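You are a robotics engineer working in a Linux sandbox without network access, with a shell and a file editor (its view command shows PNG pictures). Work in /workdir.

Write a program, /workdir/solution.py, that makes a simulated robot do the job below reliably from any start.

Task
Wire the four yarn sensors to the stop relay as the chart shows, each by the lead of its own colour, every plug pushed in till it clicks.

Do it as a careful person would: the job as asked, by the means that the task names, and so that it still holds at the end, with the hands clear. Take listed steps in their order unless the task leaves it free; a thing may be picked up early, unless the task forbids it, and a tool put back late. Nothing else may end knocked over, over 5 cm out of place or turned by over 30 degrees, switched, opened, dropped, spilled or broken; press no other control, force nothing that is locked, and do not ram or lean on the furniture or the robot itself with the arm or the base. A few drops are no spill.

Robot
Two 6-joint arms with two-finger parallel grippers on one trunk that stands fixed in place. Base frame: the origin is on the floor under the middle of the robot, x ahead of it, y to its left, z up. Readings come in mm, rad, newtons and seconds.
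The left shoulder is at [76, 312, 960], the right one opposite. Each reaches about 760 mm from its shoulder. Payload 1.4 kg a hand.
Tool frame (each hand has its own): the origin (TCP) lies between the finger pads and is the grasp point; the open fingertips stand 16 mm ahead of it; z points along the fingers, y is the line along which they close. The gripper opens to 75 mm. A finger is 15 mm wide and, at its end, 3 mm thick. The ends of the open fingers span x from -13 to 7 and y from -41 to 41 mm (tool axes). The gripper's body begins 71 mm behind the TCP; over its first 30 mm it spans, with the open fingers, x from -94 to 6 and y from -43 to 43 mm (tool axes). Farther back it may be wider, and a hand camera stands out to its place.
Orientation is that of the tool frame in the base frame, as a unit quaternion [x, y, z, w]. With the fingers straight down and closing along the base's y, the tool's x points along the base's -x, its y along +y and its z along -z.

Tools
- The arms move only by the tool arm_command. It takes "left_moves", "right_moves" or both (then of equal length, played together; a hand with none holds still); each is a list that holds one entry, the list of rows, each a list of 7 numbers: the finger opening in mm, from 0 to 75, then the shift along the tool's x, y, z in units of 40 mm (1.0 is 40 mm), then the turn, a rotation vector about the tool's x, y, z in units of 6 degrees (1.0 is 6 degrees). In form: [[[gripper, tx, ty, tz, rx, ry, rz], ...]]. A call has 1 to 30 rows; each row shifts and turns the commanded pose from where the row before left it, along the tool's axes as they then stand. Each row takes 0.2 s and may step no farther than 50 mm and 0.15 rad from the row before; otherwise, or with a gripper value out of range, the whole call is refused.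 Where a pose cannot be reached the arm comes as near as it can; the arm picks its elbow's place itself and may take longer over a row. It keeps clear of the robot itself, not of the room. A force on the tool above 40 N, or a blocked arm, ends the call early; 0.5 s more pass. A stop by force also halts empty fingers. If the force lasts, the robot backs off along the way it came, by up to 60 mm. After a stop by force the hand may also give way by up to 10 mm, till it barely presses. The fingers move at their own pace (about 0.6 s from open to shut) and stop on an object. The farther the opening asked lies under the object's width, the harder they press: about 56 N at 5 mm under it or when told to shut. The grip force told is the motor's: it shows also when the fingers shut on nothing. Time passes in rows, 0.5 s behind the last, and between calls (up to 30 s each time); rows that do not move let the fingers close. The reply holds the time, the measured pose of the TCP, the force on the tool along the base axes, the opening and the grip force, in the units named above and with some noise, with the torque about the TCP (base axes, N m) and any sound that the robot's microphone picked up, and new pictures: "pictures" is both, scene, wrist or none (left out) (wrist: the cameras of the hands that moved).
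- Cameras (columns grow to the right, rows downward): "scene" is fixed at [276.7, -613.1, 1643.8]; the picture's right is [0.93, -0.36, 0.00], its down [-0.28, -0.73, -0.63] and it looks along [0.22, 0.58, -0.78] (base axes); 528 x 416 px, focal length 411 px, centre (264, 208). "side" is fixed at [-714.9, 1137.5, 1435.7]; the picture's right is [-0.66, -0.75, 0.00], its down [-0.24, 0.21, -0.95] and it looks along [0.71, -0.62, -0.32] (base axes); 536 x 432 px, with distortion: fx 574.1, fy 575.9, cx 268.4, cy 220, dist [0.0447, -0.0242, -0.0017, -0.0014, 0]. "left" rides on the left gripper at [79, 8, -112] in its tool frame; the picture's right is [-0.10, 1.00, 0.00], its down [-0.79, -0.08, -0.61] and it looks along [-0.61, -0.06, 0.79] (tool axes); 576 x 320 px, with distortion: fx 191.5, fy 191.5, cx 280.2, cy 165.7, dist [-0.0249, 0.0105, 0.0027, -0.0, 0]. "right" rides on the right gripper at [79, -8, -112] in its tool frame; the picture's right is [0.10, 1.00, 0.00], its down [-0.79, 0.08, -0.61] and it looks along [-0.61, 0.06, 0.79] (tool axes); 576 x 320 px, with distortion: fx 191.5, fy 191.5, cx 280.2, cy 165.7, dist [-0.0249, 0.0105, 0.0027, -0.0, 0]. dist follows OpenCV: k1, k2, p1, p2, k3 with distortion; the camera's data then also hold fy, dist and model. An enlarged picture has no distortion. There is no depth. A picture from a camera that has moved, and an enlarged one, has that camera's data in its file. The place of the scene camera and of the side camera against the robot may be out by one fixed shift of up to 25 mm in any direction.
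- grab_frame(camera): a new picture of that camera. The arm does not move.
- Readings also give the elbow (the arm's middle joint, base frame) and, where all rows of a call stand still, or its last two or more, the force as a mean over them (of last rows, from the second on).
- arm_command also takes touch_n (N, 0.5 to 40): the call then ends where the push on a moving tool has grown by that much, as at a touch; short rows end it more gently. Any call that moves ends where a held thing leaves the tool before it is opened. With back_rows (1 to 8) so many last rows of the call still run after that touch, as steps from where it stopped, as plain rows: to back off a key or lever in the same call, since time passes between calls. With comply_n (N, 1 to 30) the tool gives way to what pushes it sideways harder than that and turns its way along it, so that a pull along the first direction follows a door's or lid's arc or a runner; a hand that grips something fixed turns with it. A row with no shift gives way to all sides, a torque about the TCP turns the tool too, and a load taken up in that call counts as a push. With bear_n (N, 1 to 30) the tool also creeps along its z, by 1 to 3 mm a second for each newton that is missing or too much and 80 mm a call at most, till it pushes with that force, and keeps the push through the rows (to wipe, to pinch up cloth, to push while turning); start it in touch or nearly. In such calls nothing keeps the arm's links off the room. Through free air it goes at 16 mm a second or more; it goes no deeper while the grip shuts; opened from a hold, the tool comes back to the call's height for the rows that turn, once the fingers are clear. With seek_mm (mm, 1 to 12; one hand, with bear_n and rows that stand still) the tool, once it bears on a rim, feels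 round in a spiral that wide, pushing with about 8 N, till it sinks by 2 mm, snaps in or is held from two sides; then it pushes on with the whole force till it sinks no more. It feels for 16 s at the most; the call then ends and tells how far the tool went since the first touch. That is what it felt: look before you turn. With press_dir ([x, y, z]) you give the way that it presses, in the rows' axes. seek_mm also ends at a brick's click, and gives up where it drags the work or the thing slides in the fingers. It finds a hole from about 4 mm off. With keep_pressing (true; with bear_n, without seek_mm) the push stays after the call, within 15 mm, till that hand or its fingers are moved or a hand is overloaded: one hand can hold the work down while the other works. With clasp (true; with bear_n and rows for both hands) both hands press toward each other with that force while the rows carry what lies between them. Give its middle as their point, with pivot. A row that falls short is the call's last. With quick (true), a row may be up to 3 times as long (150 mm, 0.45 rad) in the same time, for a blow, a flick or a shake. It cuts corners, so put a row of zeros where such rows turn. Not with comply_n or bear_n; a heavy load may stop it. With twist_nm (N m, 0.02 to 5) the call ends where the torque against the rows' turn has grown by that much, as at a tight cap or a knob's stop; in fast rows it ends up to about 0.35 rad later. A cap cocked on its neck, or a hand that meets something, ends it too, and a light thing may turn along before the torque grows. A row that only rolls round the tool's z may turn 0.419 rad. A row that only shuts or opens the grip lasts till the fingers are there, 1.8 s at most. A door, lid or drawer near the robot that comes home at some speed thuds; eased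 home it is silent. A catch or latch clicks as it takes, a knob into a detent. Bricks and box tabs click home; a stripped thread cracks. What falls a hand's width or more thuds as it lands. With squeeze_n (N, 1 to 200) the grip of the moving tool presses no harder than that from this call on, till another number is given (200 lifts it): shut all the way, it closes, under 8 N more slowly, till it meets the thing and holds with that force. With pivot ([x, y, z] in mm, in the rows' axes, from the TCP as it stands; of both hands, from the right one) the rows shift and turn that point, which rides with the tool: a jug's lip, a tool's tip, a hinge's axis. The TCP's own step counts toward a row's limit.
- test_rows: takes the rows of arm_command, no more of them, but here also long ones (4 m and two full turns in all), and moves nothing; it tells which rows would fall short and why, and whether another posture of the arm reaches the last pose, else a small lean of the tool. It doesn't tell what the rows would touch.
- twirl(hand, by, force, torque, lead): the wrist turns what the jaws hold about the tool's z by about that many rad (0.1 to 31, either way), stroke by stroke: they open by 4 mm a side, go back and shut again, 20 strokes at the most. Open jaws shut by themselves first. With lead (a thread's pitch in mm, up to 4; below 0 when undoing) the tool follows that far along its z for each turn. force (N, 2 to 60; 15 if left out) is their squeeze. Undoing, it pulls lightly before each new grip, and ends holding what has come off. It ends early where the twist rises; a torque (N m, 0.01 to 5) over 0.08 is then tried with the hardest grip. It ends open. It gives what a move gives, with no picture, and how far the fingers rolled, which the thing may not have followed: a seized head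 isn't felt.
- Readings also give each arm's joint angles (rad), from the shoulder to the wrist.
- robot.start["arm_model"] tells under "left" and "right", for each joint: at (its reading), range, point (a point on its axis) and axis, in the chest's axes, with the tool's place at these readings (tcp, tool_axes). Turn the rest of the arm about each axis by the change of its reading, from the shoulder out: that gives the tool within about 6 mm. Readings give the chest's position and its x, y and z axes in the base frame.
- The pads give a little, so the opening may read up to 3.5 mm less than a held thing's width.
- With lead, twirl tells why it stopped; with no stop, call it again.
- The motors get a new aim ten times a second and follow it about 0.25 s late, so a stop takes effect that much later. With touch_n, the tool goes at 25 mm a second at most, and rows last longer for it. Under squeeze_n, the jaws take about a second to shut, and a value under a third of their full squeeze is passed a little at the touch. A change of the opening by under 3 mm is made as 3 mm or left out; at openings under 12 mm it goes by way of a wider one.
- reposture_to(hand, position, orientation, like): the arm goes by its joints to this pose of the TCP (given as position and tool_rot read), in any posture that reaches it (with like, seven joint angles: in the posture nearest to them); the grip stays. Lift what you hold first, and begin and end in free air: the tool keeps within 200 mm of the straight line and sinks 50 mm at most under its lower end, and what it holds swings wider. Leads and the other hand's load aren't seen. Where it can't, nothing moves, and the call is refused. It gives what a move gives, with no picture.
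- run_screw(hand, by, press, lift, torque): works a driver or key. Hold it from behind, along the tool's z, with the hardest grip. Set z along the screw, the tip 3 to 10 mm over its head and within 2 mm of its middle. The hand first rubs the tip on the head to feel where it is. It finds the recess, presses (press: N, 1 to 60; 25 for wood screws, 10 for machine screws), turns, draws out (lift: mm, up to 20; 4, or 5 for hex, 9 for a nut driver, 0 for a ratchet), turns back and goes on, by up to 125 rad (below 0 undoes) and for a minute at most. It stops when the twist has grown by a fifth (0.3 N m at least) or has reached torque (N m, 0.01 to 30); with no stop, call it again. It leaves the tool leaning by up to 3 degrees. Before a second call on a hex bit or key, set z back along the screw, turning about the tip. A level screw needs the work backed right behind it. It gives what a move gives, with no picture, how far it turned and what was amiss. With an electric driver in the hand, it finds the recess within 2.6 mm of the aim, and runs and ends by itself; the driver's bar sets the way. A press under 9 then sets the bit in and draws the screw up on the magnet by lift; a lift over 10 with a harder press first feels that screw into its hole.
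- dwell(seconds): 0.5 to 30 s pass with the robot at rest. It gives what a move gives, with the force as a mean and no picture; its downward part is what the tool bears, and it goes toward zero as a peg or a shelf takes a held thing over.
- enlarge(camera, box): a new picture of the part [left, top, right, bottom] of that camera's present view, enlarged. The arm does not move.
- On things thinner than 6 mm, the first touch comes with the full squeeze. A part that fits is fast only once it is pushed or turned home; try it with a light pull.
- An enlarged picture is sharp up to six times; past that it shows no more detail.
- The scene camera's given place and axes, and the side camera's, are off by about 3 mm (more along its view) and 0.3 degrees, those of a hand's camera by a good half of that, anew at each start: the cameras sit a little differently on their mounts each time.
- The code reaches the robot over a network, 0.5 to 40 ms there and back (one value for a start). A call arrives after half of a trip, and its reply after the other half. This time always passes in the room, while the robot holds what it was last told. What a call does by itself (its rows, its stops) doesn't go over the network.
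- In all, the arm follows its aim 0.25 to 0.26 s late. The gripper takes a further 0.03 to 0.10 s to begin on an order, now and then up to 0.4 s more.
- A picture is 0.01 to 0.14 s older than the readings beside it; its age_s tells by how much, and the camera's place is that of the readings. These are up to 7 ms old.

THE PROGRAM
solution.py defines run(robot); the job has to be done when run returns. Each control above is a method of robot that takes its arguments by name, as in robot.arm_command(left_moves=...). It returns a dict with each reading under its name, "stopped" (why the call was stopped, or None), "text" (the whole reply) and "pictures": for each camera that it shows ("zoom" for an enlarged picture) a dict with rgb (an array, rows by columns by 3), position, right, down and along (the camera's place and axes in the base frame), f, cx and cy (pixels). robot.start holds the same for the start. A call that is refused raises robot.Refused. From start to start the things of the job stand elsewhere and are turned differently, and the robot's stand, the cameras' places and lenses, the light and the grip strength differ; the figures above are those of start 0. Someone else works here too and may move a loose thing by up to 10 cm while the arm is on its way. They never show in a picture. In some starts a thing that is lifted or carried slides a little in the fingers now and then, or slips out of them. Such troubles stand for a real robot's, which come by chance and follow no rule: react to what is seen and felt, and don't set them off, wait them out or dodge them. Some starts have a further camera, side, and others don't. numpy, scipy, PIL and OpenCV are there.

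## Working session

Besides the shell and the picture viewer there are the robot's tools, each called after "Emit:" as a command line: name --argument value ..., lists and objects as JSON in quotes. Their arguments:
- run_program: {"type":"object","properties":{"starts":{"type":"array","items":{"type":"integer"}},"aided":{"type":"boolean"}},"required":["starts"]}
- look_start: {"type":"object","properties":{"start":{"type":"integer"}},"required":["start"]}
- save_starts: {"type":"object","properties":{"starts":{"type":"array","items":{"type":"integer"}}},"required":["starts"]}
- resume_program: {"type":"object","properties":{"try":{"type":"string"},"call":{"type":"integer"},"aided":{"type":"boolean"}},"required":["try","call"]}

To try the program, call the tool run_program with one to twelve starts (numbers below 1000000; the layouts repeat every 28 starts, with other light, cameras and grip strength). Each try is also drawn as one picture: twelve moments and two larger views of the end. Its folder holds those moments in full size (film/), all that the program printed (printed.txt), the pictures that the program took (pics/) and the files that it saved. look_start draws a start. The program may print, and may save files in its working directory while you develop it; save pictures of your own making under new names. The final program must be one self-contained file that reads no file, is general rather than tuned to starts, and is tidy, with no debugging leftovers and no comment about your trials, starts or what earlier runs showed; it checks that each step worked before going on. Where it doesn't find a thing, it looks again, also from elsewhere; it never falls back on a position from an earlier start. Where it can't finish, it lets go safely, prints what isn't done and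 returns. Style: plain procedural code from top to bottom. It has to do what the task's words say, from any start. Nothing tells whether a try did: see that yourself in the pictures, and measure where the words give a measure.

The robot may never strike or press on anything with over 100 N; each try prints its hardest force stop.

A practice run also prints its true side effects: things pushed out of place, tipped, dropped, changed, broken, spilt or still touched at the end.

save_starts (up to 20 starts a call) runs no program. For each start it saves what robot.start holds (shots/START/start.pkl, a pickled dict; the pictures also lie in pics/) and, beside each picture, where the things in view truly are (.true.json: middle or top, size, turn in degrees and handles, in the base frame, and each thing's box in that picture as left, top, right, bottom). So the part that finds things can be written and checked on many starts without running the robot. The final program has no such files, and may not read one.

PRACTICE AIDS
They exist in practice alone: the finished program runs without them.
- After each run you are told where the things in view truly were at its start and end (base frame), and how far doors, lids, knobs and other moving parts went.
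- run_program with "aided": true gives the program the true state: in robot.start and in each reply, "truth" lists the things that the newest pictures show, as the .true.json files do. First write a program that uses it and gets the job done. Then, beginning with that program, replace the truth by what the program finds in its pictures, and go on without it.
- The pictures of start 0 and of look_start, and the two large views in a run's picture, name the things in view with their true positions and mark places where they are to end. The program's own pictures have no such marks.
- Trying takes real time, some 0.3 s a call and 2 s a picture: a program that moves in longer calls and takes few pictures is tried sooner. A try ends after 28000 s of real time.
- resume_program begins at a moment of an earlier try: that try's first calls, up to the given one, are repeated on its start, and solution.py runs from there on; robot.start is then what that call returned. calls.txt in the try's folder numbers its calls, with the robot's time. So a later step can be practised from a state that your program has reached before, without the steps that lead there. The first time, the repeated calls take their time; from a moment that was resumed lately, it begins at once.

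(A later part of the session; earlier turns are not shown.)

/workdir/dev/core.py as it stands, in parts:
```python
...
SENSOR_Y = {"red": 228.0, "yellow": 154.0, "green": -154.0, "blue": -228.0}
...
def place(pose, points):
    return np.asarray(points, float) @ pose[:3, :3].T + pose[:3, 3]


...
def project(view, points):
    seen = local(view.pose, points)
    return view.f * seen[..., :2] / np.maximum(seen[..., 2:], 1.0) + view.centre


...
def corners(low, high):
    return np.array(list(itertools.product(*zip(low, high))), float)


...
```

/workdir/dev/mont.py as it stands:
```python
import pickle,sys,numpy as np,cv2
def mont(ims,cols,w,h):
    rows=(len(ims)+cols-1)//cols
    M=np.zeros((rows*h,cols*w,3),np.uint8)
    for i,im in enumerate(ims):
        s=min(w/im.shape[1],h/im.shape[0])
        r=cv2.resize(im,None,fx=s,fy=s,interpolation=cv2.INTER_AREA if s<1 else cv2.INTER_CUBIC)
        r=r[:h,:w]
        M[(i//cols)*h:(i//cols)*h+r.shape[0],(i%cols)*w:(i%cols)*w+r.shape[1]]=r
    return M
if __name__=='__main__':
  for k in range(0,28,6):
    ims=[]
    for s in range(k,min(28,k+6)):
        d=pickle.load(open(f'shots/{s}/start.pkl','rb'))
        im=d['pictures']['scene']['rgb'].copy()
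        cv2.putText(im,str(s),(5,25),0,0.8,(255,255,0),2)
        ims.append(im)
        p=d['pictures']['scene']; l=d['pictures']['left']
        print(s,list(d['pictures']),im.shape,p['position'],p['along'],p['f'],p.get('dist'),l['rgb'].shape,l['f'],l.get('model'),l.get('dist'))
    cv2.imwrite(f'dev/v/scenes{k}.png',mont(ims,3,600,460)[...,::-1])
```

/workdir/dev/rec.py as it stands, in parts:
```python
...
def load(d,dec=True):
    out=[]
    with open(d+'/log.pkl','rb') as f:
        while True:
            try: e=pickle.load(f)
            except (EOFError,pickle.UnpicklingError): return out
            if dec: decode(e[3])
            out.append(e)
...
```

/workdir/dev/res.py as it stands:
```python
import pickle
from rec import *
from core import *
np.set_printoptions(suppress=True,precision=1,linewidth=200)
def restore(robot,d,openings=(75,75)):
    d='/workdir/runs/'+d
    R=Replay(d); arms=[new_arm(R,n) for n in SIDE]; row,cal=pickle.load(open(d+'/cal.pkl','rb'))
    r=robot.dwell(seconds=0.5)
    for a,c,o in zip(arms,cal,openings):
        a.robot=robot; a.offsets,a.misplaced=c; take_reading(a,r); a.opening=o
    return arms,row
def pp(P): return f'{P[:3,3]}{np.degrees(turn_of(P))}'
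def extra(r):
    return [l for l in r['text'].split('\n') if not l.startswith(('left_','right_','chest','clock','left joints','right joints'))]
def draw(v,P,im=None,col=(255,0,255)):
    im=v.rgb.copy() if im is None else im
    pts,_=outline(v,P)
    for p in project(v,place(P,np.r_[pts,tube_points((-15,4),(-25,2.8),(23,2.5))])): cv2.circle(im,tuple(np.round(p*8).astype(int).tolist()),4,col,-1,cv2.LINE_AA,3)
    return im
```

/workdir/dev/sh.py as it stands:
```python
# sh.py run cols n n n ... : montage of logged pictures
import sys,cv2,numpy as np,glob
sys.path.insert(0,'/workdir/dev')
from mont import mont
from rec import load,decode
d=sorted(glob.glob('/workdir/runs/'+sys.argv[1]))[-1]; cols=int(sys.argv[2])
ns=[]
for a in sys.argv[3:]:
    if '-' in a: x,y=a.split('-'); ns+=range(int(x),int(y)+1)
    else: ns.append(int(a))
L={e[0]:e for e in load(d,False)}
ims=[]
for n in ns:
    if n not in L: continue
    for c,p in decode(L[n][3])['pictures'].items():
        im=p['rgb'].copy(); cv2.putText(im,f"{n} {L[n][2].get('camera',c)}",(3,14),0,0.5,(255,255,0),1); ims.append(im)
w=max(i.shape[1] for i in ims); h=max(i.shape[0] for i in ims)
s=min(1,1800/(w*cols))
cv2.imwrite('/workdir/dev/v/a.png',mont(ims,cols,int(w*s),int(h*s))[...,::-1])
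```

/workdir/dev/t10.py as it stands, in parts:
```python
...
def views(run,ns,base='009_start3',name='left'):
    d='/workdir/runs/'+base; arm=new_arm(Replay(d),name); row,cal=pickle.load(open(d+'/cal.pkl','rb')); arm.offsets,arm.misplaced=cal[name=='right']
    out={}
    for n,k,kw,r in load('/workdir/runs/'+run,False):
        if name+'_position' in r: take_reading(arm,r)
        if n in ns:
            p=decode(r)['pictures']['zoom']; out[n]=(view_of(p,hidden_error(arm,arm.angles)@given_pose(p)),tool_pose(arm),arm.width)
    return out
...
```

```bash
cd /workdir; head -75 runs/018_start3/trace.txt | cut -c1-260; du -sh runs/018_start3; df -h . | tail -1
```

```text
27 row (488,4,780|0) [(array([ 0.2,  0.3, -0. ,  0.3,  0.3, -0.4, -2.6]), array([-1.9,  3.5, -0.3])), (array([ 0.6,  1.3, -0. ,  1.3,  1.3,  3.2, -0.7]), array([ 2.3, -5.6, -0.7]))]
30 chart (703,79,740|-4) {'red': 2, 'yellow': 4, 'green': 1, 'blue': 3}
35  survey left 0 ['r(617,484,746|-15)1.39', 'r(608,441,746|-15)1.39', 'y(551,358,746|-7)1.51', 'y(547,312,746|-7)1.50']
35   plan yellow (551,358,746|-7) 0.0 plug_in
35   plan yellow (547,312,746|-7) 0.0 plug_in
35   plan red (617,484,746|-15) 0.0 plug_in
35   plan red (608,441,746|-15) 0.0 plug_in
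35 PLUG_IN left yellow (551,358,746|-7) 36 154.0
38    fit (554,360,748|-7) [-8.4  0.4  1.9][-0.   3.5  0.1] 0.98
40    fit (557,361,747|-7) [ 2.2  1.6 -1.5][-0.4  2.2  0.1] 0.99
45    fit (556,363,764|-7) [ 1.   1.4 -1.4][-0.4  1.7 -0. ] 1.0
45   hand 11.9 (array([-7.9, -1.4, -4.4]), 38)
49    fit (400,196,797|-0) [-1.5  0.   0.5][0.1 0.5 0.1] 0.88
49   hand 11.9 (array([-6.3, -1.4, -4.9]), 38)
62   approach 0 [-35.    1.8   2.6] [-25.6  -2.1  -1.1] [-13.8  -1.8  -0.5] [-10.1   0.5  -0.4] [-1.7 -0.1  1.5] [-1.7 -0.1 -1.1] ok
67     ! ['heard: snap'] (469,157,794|1) [-14.7  -0.2  -0.3] 11.9
69   push 4:[-6.  0.  1.] 8:[-10.   0.   2.] 11:[-9. -1.  1.] 14:[-11.   0.  -3.] 17:[-15.  -0.  -0.] 1:[ 0. -0. -3.] True
77  survey left 0 ['r(617,486,746|-15)1.40', 'r(609,442,746|-15)1.38', 'y(509,292,746|45)1.44', 'y(502,173,746|7)1.01']
77   plan yellow (509,292,746|45) 1.5 lay_ready
77   plan red (617,486,746|-15) 0.0 plug_in
77   plan red (609,442,746|-15) 0.0 plug_in
77 LAY_READY left yellow (509,292,746|45) 0 -67.5
80    fit (513,294,747|44) [-1.8 -0.4  0.9][ 2.6  2.2 -0.8] 0.98
83    fit (515,296,748|44) [2.3 0.5 0.2][ 1.4  3.9 -0.1] 0.94
88    fit (511,297,764|44) [0.6 1.5 0.2][-0.3  3.5 -0.3] 0.98
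88   hand 12.2 (array([-7.3, -1.5, -6.2]), 3)
92   set down (557,334,761|1)
93     ! ['left hand out of reach, approached as far as the arm can: row 3 (row 3: joint 4 at its end (1 is at the shoulder); short by 22.0 mm and 0.0 rad)'] (557,335,838|1) [-1.1 -0.3  0.2] 74.9
98  survey left 0 ['r(617,487,746|-15)1.40', 'r(609,445,746|-7)1.40', 'y(550,334,746|38)1.40', 'y(503,179,746|98)1.01']
98   plan yellow (550,334,746|38) 0.0 plug_in
98   plan red (617,487,746|-15) 0.0 plug_in
98   plan red (609,445,746|-7) 0.0 plug_in
98 PLUG_IN left yellow (550,334,746|38) 36 -67.5
101    fit (556,334,747|34) [-6.9  1.   1. ][1.3 1.9 4. ] 0.97
104    fit (557,336,747|34) [ 2.1  0.6 -0.9][0.7 1.  0.3] 0.99
109    fit (553,337,763|34) [0.4 1.4 0.6][0.1 1.4 0. ] 1.0
109   hand 11.9 (array([-7.3, -1.4, -6.3]), 37)
114    fit (404,-64,795|-0) [ 1.1 -0.1 -0.6][-0.3 -0.8 -0.1] 1.0
114   hand 11.9 (array([-8.4, -1.4, -5.6]), 37)
127   approach 0 [-37.2  -0.   -2.5] [-22.4  -0.6  -0.3] [-14.6  -0.3  -0. ] [-10.5  -1.4   0.1] [-2.7 -0.5 -0.2] [-0.9  0.5 -0.4] ok
131     ! ['heard: snap'] (470,-64,794|2) [-10.7  -0.9  -0.6] 11.9
133   push 4:[-3.  0. -1.] 8:[-10.   3.  -1.] 11:[-9. -1. -1.] 14:[-11.  -1.  -1.] 1:[ 0. -1. -2.] True
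141  survey left 0 ['r(618,485,746|-15)1.40', 'r(608,441,746|-15)1.38']
141   plan red (618,485,746|-15) 0.0 plug_in
141   plan red (608,441,746|-15) 0.0 plug_in
141 PLUG_IN left red (618,485,746|-15) 36 228.0
144    fit (624,491,747|-12) [-5.   0.2  0.5][1.5 1.8 3.5] 1.0
146    fit (624,492,747|-12) [0.5 0.7 0.5][-0.5  1.7 -0.1] 1.0
151    fit (624,492,764|-12) [2.  1.4 1.1][-0.3  1.7 -0.3] 1.0
151   hand 11.9 (array([-8.8, -1.4, -6.9]), 38)
156    fit (402,195,794|1) [-0.7 -0.   0.2][ 0.2 -0.1  0. ] 0.96
156   hand 11.9 (array([-8.1, -1.4, -7.1]), 38)
168   approach 0 none none none none none none MISS
173    fit (405,193,798|0) [ 0.7  0.  -0.2][-0.2 -0.2 -0.2] 0.96
173   hand 11.9 (array([-8.7, -1.5, -6.8]), 37)
185   approach 0 none none none none none none MISS
190    fit (404,192,798|0) [-0.4 -0.   0.1][0.2 0.1 0. ] 1.0
190   hand 11.9 (array([-8.3, -1.5, -7. ]), 38)
202   approach 0 none none none none none none MISS
207    fit (401,194,796|0) [-0.8 -0.   0.3][0.1 0.2 0.2] 0.96
207   hand 11.9 (array([-7.5, -1.4, -7.3]), 38)
219   approach 0 none none none none none none MISS
224    fit (402,194,799|0) [-1.1 -0.   0.3][ 0.1 -0.1  0.5] 0.94
224   hand 11.9 (array([-6.4, -1.4, -7.6]), 38)
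236   approach 0 none none none none none none MISS
241    fit (402,194,797|-0) [-0.1  0.1  0.2][-0.1  0.7 -0.4] 0.96
241   hand 11.9 (array([-6.3, -1.5, -7.8]), 38)
253   approach 0 none none none none none none MISS
260   set down (548,332,760|0)
267  survey left 0 ['r(552,331,746|-7)1.49', 'r(571,422,746|53)1.47']
267   plan red (552,331,746|-7) 0.0 plug_in
267   plan red (571,422,746|53) 0.0 plug_in
267 PLUG_IN left red (571,422,746|53) 36 228.0
270    fit (583,429,741|51) [ 2.1 -0.5 -5. ][-0.2 -2.  -1.4] 0.95
273    fit (580,427,746|51) [-3.3  1.1  4.8][ 0.8  1.1 -0.2] 0.92
1.1G	runs/018_start3
/dev/vda        252G  3.5G   78G   5% /
```

View /workdir/runs/018_start3/film.png

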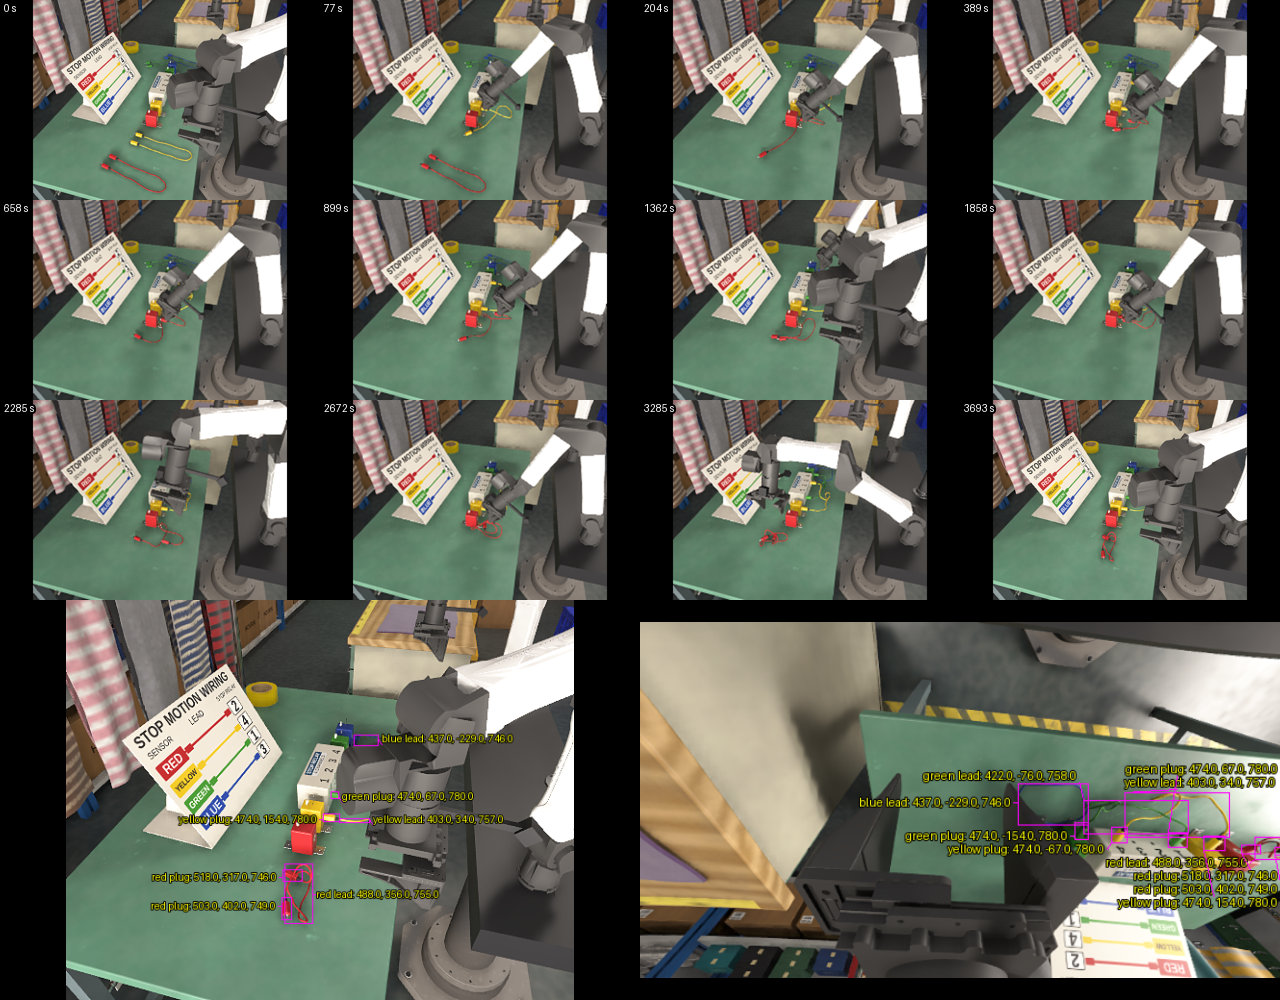

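```bash
cd /workdir; grep -h "approach" runs/018_start3/trace.txt | grep -v "none none none none none" | cut -c1-200; grep -h "push\|empty" runs/018_start3/trace.txt | cut -c1-220; grep -h ' ! ' runs/018_start3/trace.txt | grep -v snap | cut -c1-210 | awk 'NR%2==0' | head -40; ls -l --time-style=full-iso runs/018_start3/fit0{038,040,045,049,080,101,144,156,173,190}.jpg | awk '{print $7,$9}'
```

```text
62   approach 0 [-35.    1.8   2.6] [-25.6  -2.1  -1.1] [-13.8  -1.8  -0.5] [-10.1   0.5  -0.4] [-1.7 -0.1  1.5] [-1.7 -0.1 -1.1] ok
93     ! ['left hand out of reach, approached as far as the arm can: row 3 (row 3: joint 4 at its end (1 is at the shoulder); short by 22.0 mm and 0.0 rad)'] (557,335,838|1) [-1.1 -0.3  0.2] 74.9
127   approach 0 [-37.2  -0.   -2.5] [-22.4  -0.6  -0.3] [-14.6  -0.3  -0. ] [-10.5  -1.4   0.1] [-2.7 -0.5 -0.2] [-0.9  0.5 -0.4] ok
1136     ! ['right hand out of reach, approached as far as the arm can: row 10 (row 10: the arm is stretched; short by 17.0 mm and 0.035 rad)'] (686,-313,924|34) [-1.9  0.8  0.3] 74.9
1163   approach 0 [-36.8   0.2  -8. ] [-23.1   4.4  -1.2] [-14.8   1.5  -0.3] [-7.6  1.  -1.9] [-3.6  1.6 -1. ] [-0.4  1.2 -1.8] MISS
1180   approach 0 [-35.4  -1.1  -7. ] [-24.4   4.2  -1.7] [-14.5   1.   -1.5] [-9.3  3.3 -1.6] [-2.9 -0.4 -1. ] [ 0.3  1.1 -1.3] MISS
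1197   approach 0 [-34.9  -2.3  -7.8] [-22.6   3.   -2. ] [-14.6   2.5  -0. ] [-9.4  1.6 -0.7] [-3.2  1.4 -1.9] [-1.4  1.4 -2.5] MISS
1215   approach 0 [-37.9  -3.3  -6.5] [-22.2   2.8  -2.3] [-15.1   4.2  -0.2] [-8.3 -0.3 -1.2] [-2.3  0.4 -1.2] [ 0.2  1.1 -0.6] ok
1260   approach 0 [-35.7   1.5  -3.5] [-19.3   3.1  -2.9] [-15.    2.8  -3.3] [-7.5  2.5  2.9] [-5.3  1.8 -1.7] [-2.1  1.6 -1.3] MISS
1277   approach 0 [-34.3   0.9  -4.4] [-21.5   2.4  -2.2] [-13.9   2.2  -1.3] [-9.6  1.7 -2.2] [-3.   1.9 -0.3] [-1.4  1.2 -1.1] MISS
1295   approach 0 [-33.    2.2  -3.3] [-23.3   2.2  -1.8] [-13.8   1.7  -2.1] [-8.8  2.  -0.8] [-3.5  2.4 -1.2] [-1.6  1.  -0.6] ok
2370     ! ['left hand out of reach, approached as far as the arm can: row 5 (row 5: joint 4 at its end (1 is at the shoulder); short by 35.0 mm and 0.017 rad)'] (462,195,1040|1) [-2.1  0.  -1.6] 74.9
2764     ! ['left hand out of reach, approached as far as the arm can: row 5 (row 5: joint 4 at its end (1 is at the shoulder); short by 36.0 mm and 0.017 rad)'] (463,196,1037|0) [-1.2  0.9 -1.9] 74.5
3290     ! ['right hand out of reach, approached as far as the arm can: row 5 (row 5: joint 4 at its end (1 is at the shoulder); short by 9.0 mm and 0.0 rad)'] (502,-200,1039|-1) [-6.  -0.7 -3.1] 74.9
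3590     ! ['right hand out of reach, approached as far as the arm can: row 6 (row 6: joint 4 at its end (1 is at the shoulder); short by 35.0 mm and 0.017 rad)'] (507,-206,1038|-0) [3.7 1.2 0.2] 74.5
3765     ! ['right hand out of reach, approached as far as the arm can: row 6 (row 6: joint 4 at its end (1 is at the shoulder); short by 36.0 mm and 0.017 rad)'] (504,-203,1040|-1) [4.7 1.5 1.7] 74.9
3827     ! ['left hand out of reach, approached as far as the arm can: row 4 (row 4: joint 4 at its end (1 is at the shoulder); short by 13.0 mm and 0.0 rad)'] (457,187,1037|1) [-4.9  1.4 -4. ] 74.5
3856     ! ['left hand out of reach, approached as far as the arm can: row 4 (row 4: joint 4 at its end (1 is at the shoulder); short by 13.0 mm and 0.0 rad)'] (458,188,1036|0) [ 4.7 -0.8  2.7] 74.5
3866     ! ['left hand out of reach, approached as far as the arm can: row 15 (row 15: joint 4 at its end (1 is at the shoulder); short by 17.0 mm and 0.122 rad)'] (563,316,903|83) [-0.9  1.  -0.1] 74
3885     ! ['left hand out of reach, approached as far as the arm can: row 4 (row 4: joint 4 at its end (1 is at the shoulder); short by 24.0 mm and 0.017 rad)'] (450,177,1034|0) [-0.2  1.  -0.9] 74.5
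3914     ! ['left hand out of reach, approached as far as the arm can: row 4 (row 4: joint 4 at its end (1 is at the shoulder); short by 12.0 mm and 0.0 rad)'] (458,187,1037|1) [ 4.6 -1.4  3.1] 74.5
3924     ! ['left hand out of reach, approached as far as the arm can: row 14 (row 14: joint 4 at its end (1 is at the shoulder); short by 14.0 mm and 0.105 rad)'] (551,341,909|69) [-0.9  0.1 -0.8] 74
3959     ! ['left hand out of reach, approached as far as the arm can: row 12 (row 12: joint 4 at its end (1 is at the shoulder); short by 10.0 mm and 0.07 rad)'] (534,396,908|-84) [0.4 0.5 0.3] 74.9
3962     ! ['left hand out of reach, approached as far as the arm can: row 2 (row 2: joint 4 at its end (1 is at the shoulder); short by 10.0 mm and 0.0 rad)'] (555,393,845|-95) [2.4 0.5 0.2] 74.9
4056     ! ['left hand out of reach, approached as far as the arm can: row 4 (row 4: joint 4 at its end (1 is at the shoulder); short by 13.0 mm and 0.0 rad)'] (455,188,1037|0) [ 3.2 -1.3  2.3] 74.9
4085     ! ['left hand out of reach, approached as far as the arm can: row 4 (row 4: joint 4 at its end (1 is at the shoulder); short by 11.0 mm and 0.0 rad)'] (458,189,1036|0) [ 5.6 -2.2  2.1] 74.9
4121     ! ['left hand out of reach, approached as far as the arm can: row 4 (row 4: joint 4 at its end (1 is at the shoulder); short by 23.0 mm and 0.017 rad)'] (448,178,1037|1) [-1.4  0.1 -0.5] 74.9
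4321     ! ['right hand out of reach, approached as far as the arm can: row 5 (row 5: joint 4 at its end (1 is at the shoulder); short by 8.0 mm and 0.0 rad)'] (503,-200,1038|-0) [-6.  -1.4 -4.8] 74.9
4349     ! ['right hand out of reach, approached as far as the arm can: row 5 (row 5: joint 4 at its end (1 is at the shoulder); short by 8.0 mm and 0.0 rad)'] (503,-198,1036|-1) [-5.9 -1.4 -4.2] 74.9
69   push 4:[-6.  0.  1.] 8:[-10.   0.   2.] 11:[-9. -1.  1.] 14:[-11.   0.  -3.] 17:[-15.  -0.  -0.] 1:[ 0. -0. -3.] True
133   push 4:[-3.  0. -1.] 8:[-10.   3.  -1.] 11:[-9. -1. -1.] 14:[-11.  -1.  -1.] 1:[ 0. -1. -2.] True
1223   push 4:[-4. -0.  2.] 8:[-8. -0.  0.] 11:[-10.   0.   2.] 14:[-10.   1.  -4.] 17:[-8. -0. -6.] 20:[-14.   1.  -2.] 1:[ 5.  0. -5.] True
1302   push 4:[-4. -1. -0.] 8:[-6. -0. -4.] 11:[-10.  -1.  -1.] 14:[-11.  -1.  -1.] 17:[-12.   1.  -2.] 1:[ 2.  2. -2.] True
2091 empty {np.float64(228.0), np.float64(22.5)}
2094 empty {np.float64(-22.5), np.float64(-228.0)}
3780 empty {np.float64(228.0), np.float64(22.5)}
3783 empty {np.float64(-22.5), np.float64(-228.0)}
4361 empty {np.float64(228.0), np.float64(22.5)}
4364 empty {np.float64(-22.5), np.float64(-228.0)}
1136     ! ['right hand out of reach, approached as far as the arm can: row 10 (row 10: the arm is stretched; short by 17.0 mm and 0.035 rad)'] (686,-313,924|34) [-1.9  0.8  0.3] 74.9
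1856     ! ['stopped in row 4 (right hand): the force on the tool passed its limit at 43 N (the readings are from after the stop); the commanded pose is now the measured one'] (469,-223,820|-69) [0.3 0.6 1. ] 2
1996     ! ['stopped in row 2 (right hand): the force on the tool passed its limit at 43 N (the readings are from after the stop); the commanded pose is now the measured one'] (531,-265,833|2) [0.3 0.4 1. ] 27.
2007     ! ['stopped in row 4 (right hand): the force on the tool passed its limit at 40 N (the readings are from after the stop); the commanded pose is now the measured one'] (527,-286,834|0) [-0.1  0.6  0.1] 
2020     ! ['stopped in row 2 (right hand): the force on the tool passed its limit at 43 N (the readings are from after the stop); the commanded pose is now the measured one'] (532,-265,833|1) [1.  0.8 1. ] 26.
2072     ! ['stopped in row 5 (right hand): the force on the tool passed its limit at 45 N (the readings are from after the stop); the commanded pose is now the measured one'] (473,-229,824|-29) [-1.3  1.   2.9
2074     ! ['stopped in row 9 (right hand): the force on the tool passed its limit at 42 N (the readings are from after the stop); the commanded pose is now the measured one'] (472,-229,823|-29) [-1.7  0.9  2.9
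2370     ! ['left hand out of reach, approached as far as the arm can: row 5 (row 5: joint 4 at its end (1 is at the shoulder); short by 35.0 mm and 0.017 rad)'] (462,195,1040|1) [-2.1  0.  -1.6] 74.9
3200     ! ['stopped in row 6 (right hand): the force on the tool passed its limit at 44 N (the readings are from after the stop); the commanded pose is now the measured one'] (469,-230,818|-34) [-1.9  0.5  3.3
3202     ! ['stopped in row 9 (right hand): the force on the tool passed its limit at 45 N (the readings are from after the stop); the commanded pose is now the measured one'] (467,-233,816|-34) [-0.9 -0.3  1.1
3223     ! ['stopped in row 7 (right hand): the force on the tool passed its limit at 45 N (the readings are from after the stop); the commanded pose is now the measured one'] (471,-231,823|-29) [0.2 0.4 0.8] 2
3290     ! ['right hand out of reach, approached as far as the arm can: row 5 (row 5: joint 4 at its end (1 is at the shoulder); short by 9.0 mm and 0.0 rad)'] (502,-200,1039|-1) [-6.  -0.7 -3.1] 74.9
3627     ! ['stopped in row 7 (right hand): the force on the tool passed its limit at 45 N (the readings are from after the stop); the commanded pose is now the measured one'] (496,-261,832|46) [ 0.3 -0.4  0.9]
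3630     ! ['stopped in row 10 (right hand): the force on the tool passed its limit at 42 N (the readings are from after the stop); the commanded pose is now the measured one'] (492,-262,829|46) [ 0.4 -0.9  1. 
3648     ! ['stopped in row 7 (right hand): the force on the tool passed its limit at 47 N (the readings are from after the stop); the commanded pose is now the measured one'] (495,-261,832|46) [ 1.2 -0.9  0.9]
3651     ! ['stopped in row 10 (right hand): the force on the tool passed its limit at 44 N (the readings are from after the stop); the commanded pose is now the measured one'] (494,-261,832|46) [ 1.1 -0.9  0.9
3765     ! ['right hand out of reach, approached as far as the arm can: row 6 (row 6: joint 4 at its end (1 is at the shoulder); short by 36.0 mm and 0.017 rad)'] (504,-203,1040|-1) [4.7 1.5 1.7] 74.9
3827     ! ['left hand out of reach, approached as far as the arm can: row 4 (row 4: joint 4 at its end (1 is at the shoulder); short by 13.0 mm and 0.0 rad)'] (457,187,1037|1) [-4.9  1.4 -4. ] 74.5
3866     ! ['left hand out of reach, approached as far as the arm can: row 15 (row 15: joint 4 at its end (1 is at the shoulder); short by 17.0 mm and 0.122 rad)'] (563,316,903|83) [-0.9  1.  -0.1] 74.5
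3914     ! ['left hand out of reach, approached as far as the arm can: row 4 (row 4: joint 4 at its end (1 is at the shoulder); short by 12.0 mm and 0.0 rad)'] (458,187,1037|1) [ 4.6 -1.4  3.1] 74.5
3959     ! ['left hand out of reach, approached as far as the arm can: row 12 (row 12: joint 4 at its end (1 is at the shoulder); short by 10.0 mm and 0.07 rad)'] (534,396,908|-84) [0.4 0.5 0.3] 74.9
4006     ! ['stopped in row 3 (left hand): the arm was blocked; the commanded pose is now the measured one'] (459,308,813|46) [ 2.  -1.9 -0.3] 12.2
4085     ! ['left hand out of reach, approached as far as the arm can: row 4 (row 4: joint 4 at its end (1 is at the shoulder); short by 11.0 mm and 0.0 rad)'] (458,189,1036|0) [ 5.6 -2.2  2.1] 74.9
4321     ! ['right hand out of reach, approached as far as the arm can: row 5 (row 5: joint 4 at its end (1 is at the shoulder); short by 8.0 mm and 0.0 rad)'] (503,-200,1038|-0) [-6.  -1.4 -4.8] 74.9
4349     ! ['right hand out of reach, approached as far as the arm can: row 5 (row 5: joint 4 at its end (1 is at the shoulder); short by 8.0 mm and 0.0 rad)'] (503,-198,1036|-1) [-5.9 -1.4 -4.2] 74.9
15:45:54.407644990 runs/018_start3/fit0038.jpg
15:45:56.132255110 runs/018_start3/fit0040.jpg
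15:46:02.191635969 runs/018_start3/fit0045.jpg
15:46:16.508354093 runs/018_start3/fit0049.jpg
15:47:05.086045609 runs/018_start3/fit0080.jpg
15:47:35.160285963 runs/018_start3/fit0101.jpg
15:48:49.246966921 runs/018_start3/fit0144.jpg
15:49:22.398423910 runs/018_start3/fit0156.jpg
15:49:55.236772063 runs/018_start3/fit0173.jpg
15:50:29.406348480 runs/018_start3/fit0190.jpg
```

```bash
cd /workdir; awk '$1>=1845 && $1<=1860 || $1>=1990 && $1<=2010 || $1>=2066 && $1<=2076' runs/018_start3/trace.txt | cut -c1-100; cat > dev/t15.py <<'E'
from t10 import *
# front and side rectified views of sensors
L=load('/workdir/runs/009_start3',False)
ns=[e[0] for e in L if e[1]=='enlarge' and e[2]['camera']=='left' and e[0]<14]; print(ns)
V=views('009_start3',ns); row=pickle.load(open('/workdir/runs/009_start3/cal.pkl','rb'))[0]
ims=[]
for n in ns:
    v=V[n][0]; im=v.rgb.copy()
    for y in SENSOR_Y.values():
        for b in (corners((1, y - 18, -40), (49, y + 18, 30)), corners((10, y - 10, 30), (45, y + 10, 62))):
            cv2.polylines(im,[cv2.convexHull(project(v,place(row,b)).astype(np.int32))],True,(255,0,255))
    ims.append(im)
cv2.imwrite('dev/v/a.png',mont(ims,3,576,320)[...,::-1])
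E
python3 dev/t15.py; python3 dev/sh.py 008_start38 3 1 2 3; cp dev/v/a.png dev/v/b.png; python3 dev/t15.py
```

```text
1848  survey right 1 ['b(459,-236,746|-68)1.46', 'b(559,-321,746|-30)1.03']
1848   plan blue (459,-236,746|-68) 1.03 plug_in
1848   plan blue (563,-324,746|-30) 3.0 plug_in
1848 PLUG_IN right blue (459,-236,746|-68) 42 -228.0
1851    fit (459,-238,742|-72) [ 0.9  1.9 -4.8][-1.   0.   2.7] 0.94
1853     ! ['stopped in row 7 (right hand): the force on the tool passed its limit at 42 N (the read
1854    fit (459,-238,742|-73) [-0.1 -0.1 -0.1][-1.5  0.8 -0.3] 0.92
1856     ! ['stopped in row 4 (right hand): the force on the tool passed its limit at 43 N (the read
1858   take FAILED 27.0
1992    fit (538,-286,750|-2) [-8.4 -0.9  3.9][-1.   1.4 -2.2] 1.0
1993     ! ['stopped in row 7 (right hand): the force on the tool passed its limit at 46 N (the read
1995    fit (534,-291,745|-3) [-3.2 -4.9 -5.5][-0.6  3.7 -0.5] 1.0
1996     ! ['stopped in row 2 (right hand): the force on the tool passed its limit at 43 N (the read
1997     ! ['stopped in row 10 (right hand): the force on the tool passed its limit at 44 N (the rea
1999   take FAILED 27.0
2005  survey right 0 ['b(537,-288,746|-0)1.46', 'b(547,-316,746|-15)1.41']
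2005   plan blue (537,-288,746|-0) 1.02 plug_in
2005   plan blue (547,-316,746|-15) 3.06 plug_in
2005 PLUG_IN right blue (537,-288,746|-0) 36 -228.0
2007     ! ['stopped in row 4 (right hand): the force on the tool passed its limit at 40 N (the read
2007   take FAILED 74.5
2068  survey right 0 ['b(538,-294,746|-15)1.37', 'b(561,-284,746|-15)1.34']
2068   plan blue (561,-284,746|-15) 2.17 drag_ready
2068   plan blue (538,-294,746|-15) 5.41 lay_ready
2068 DRAG_READY right blue (561,-284,746|-15) ('(471,-254,742|-31)', 44) -228.0
2072     ! ['stopped in row 5 (right hand): the force on the tool passed its limit at 45 N (the read
2073     ! ['stopped in row 8 (right hand): the force on the tool passed its limit at 44 N (the read
2074     ! ['stopped in row 9 (right hand): the force on the tool passed its limit at 42 N (the read
[2, 3, 4, 6, 7, 8, 10, 11, 12]
[2, 3, 4, 6, 7, 8, 10, 11, 12]
```

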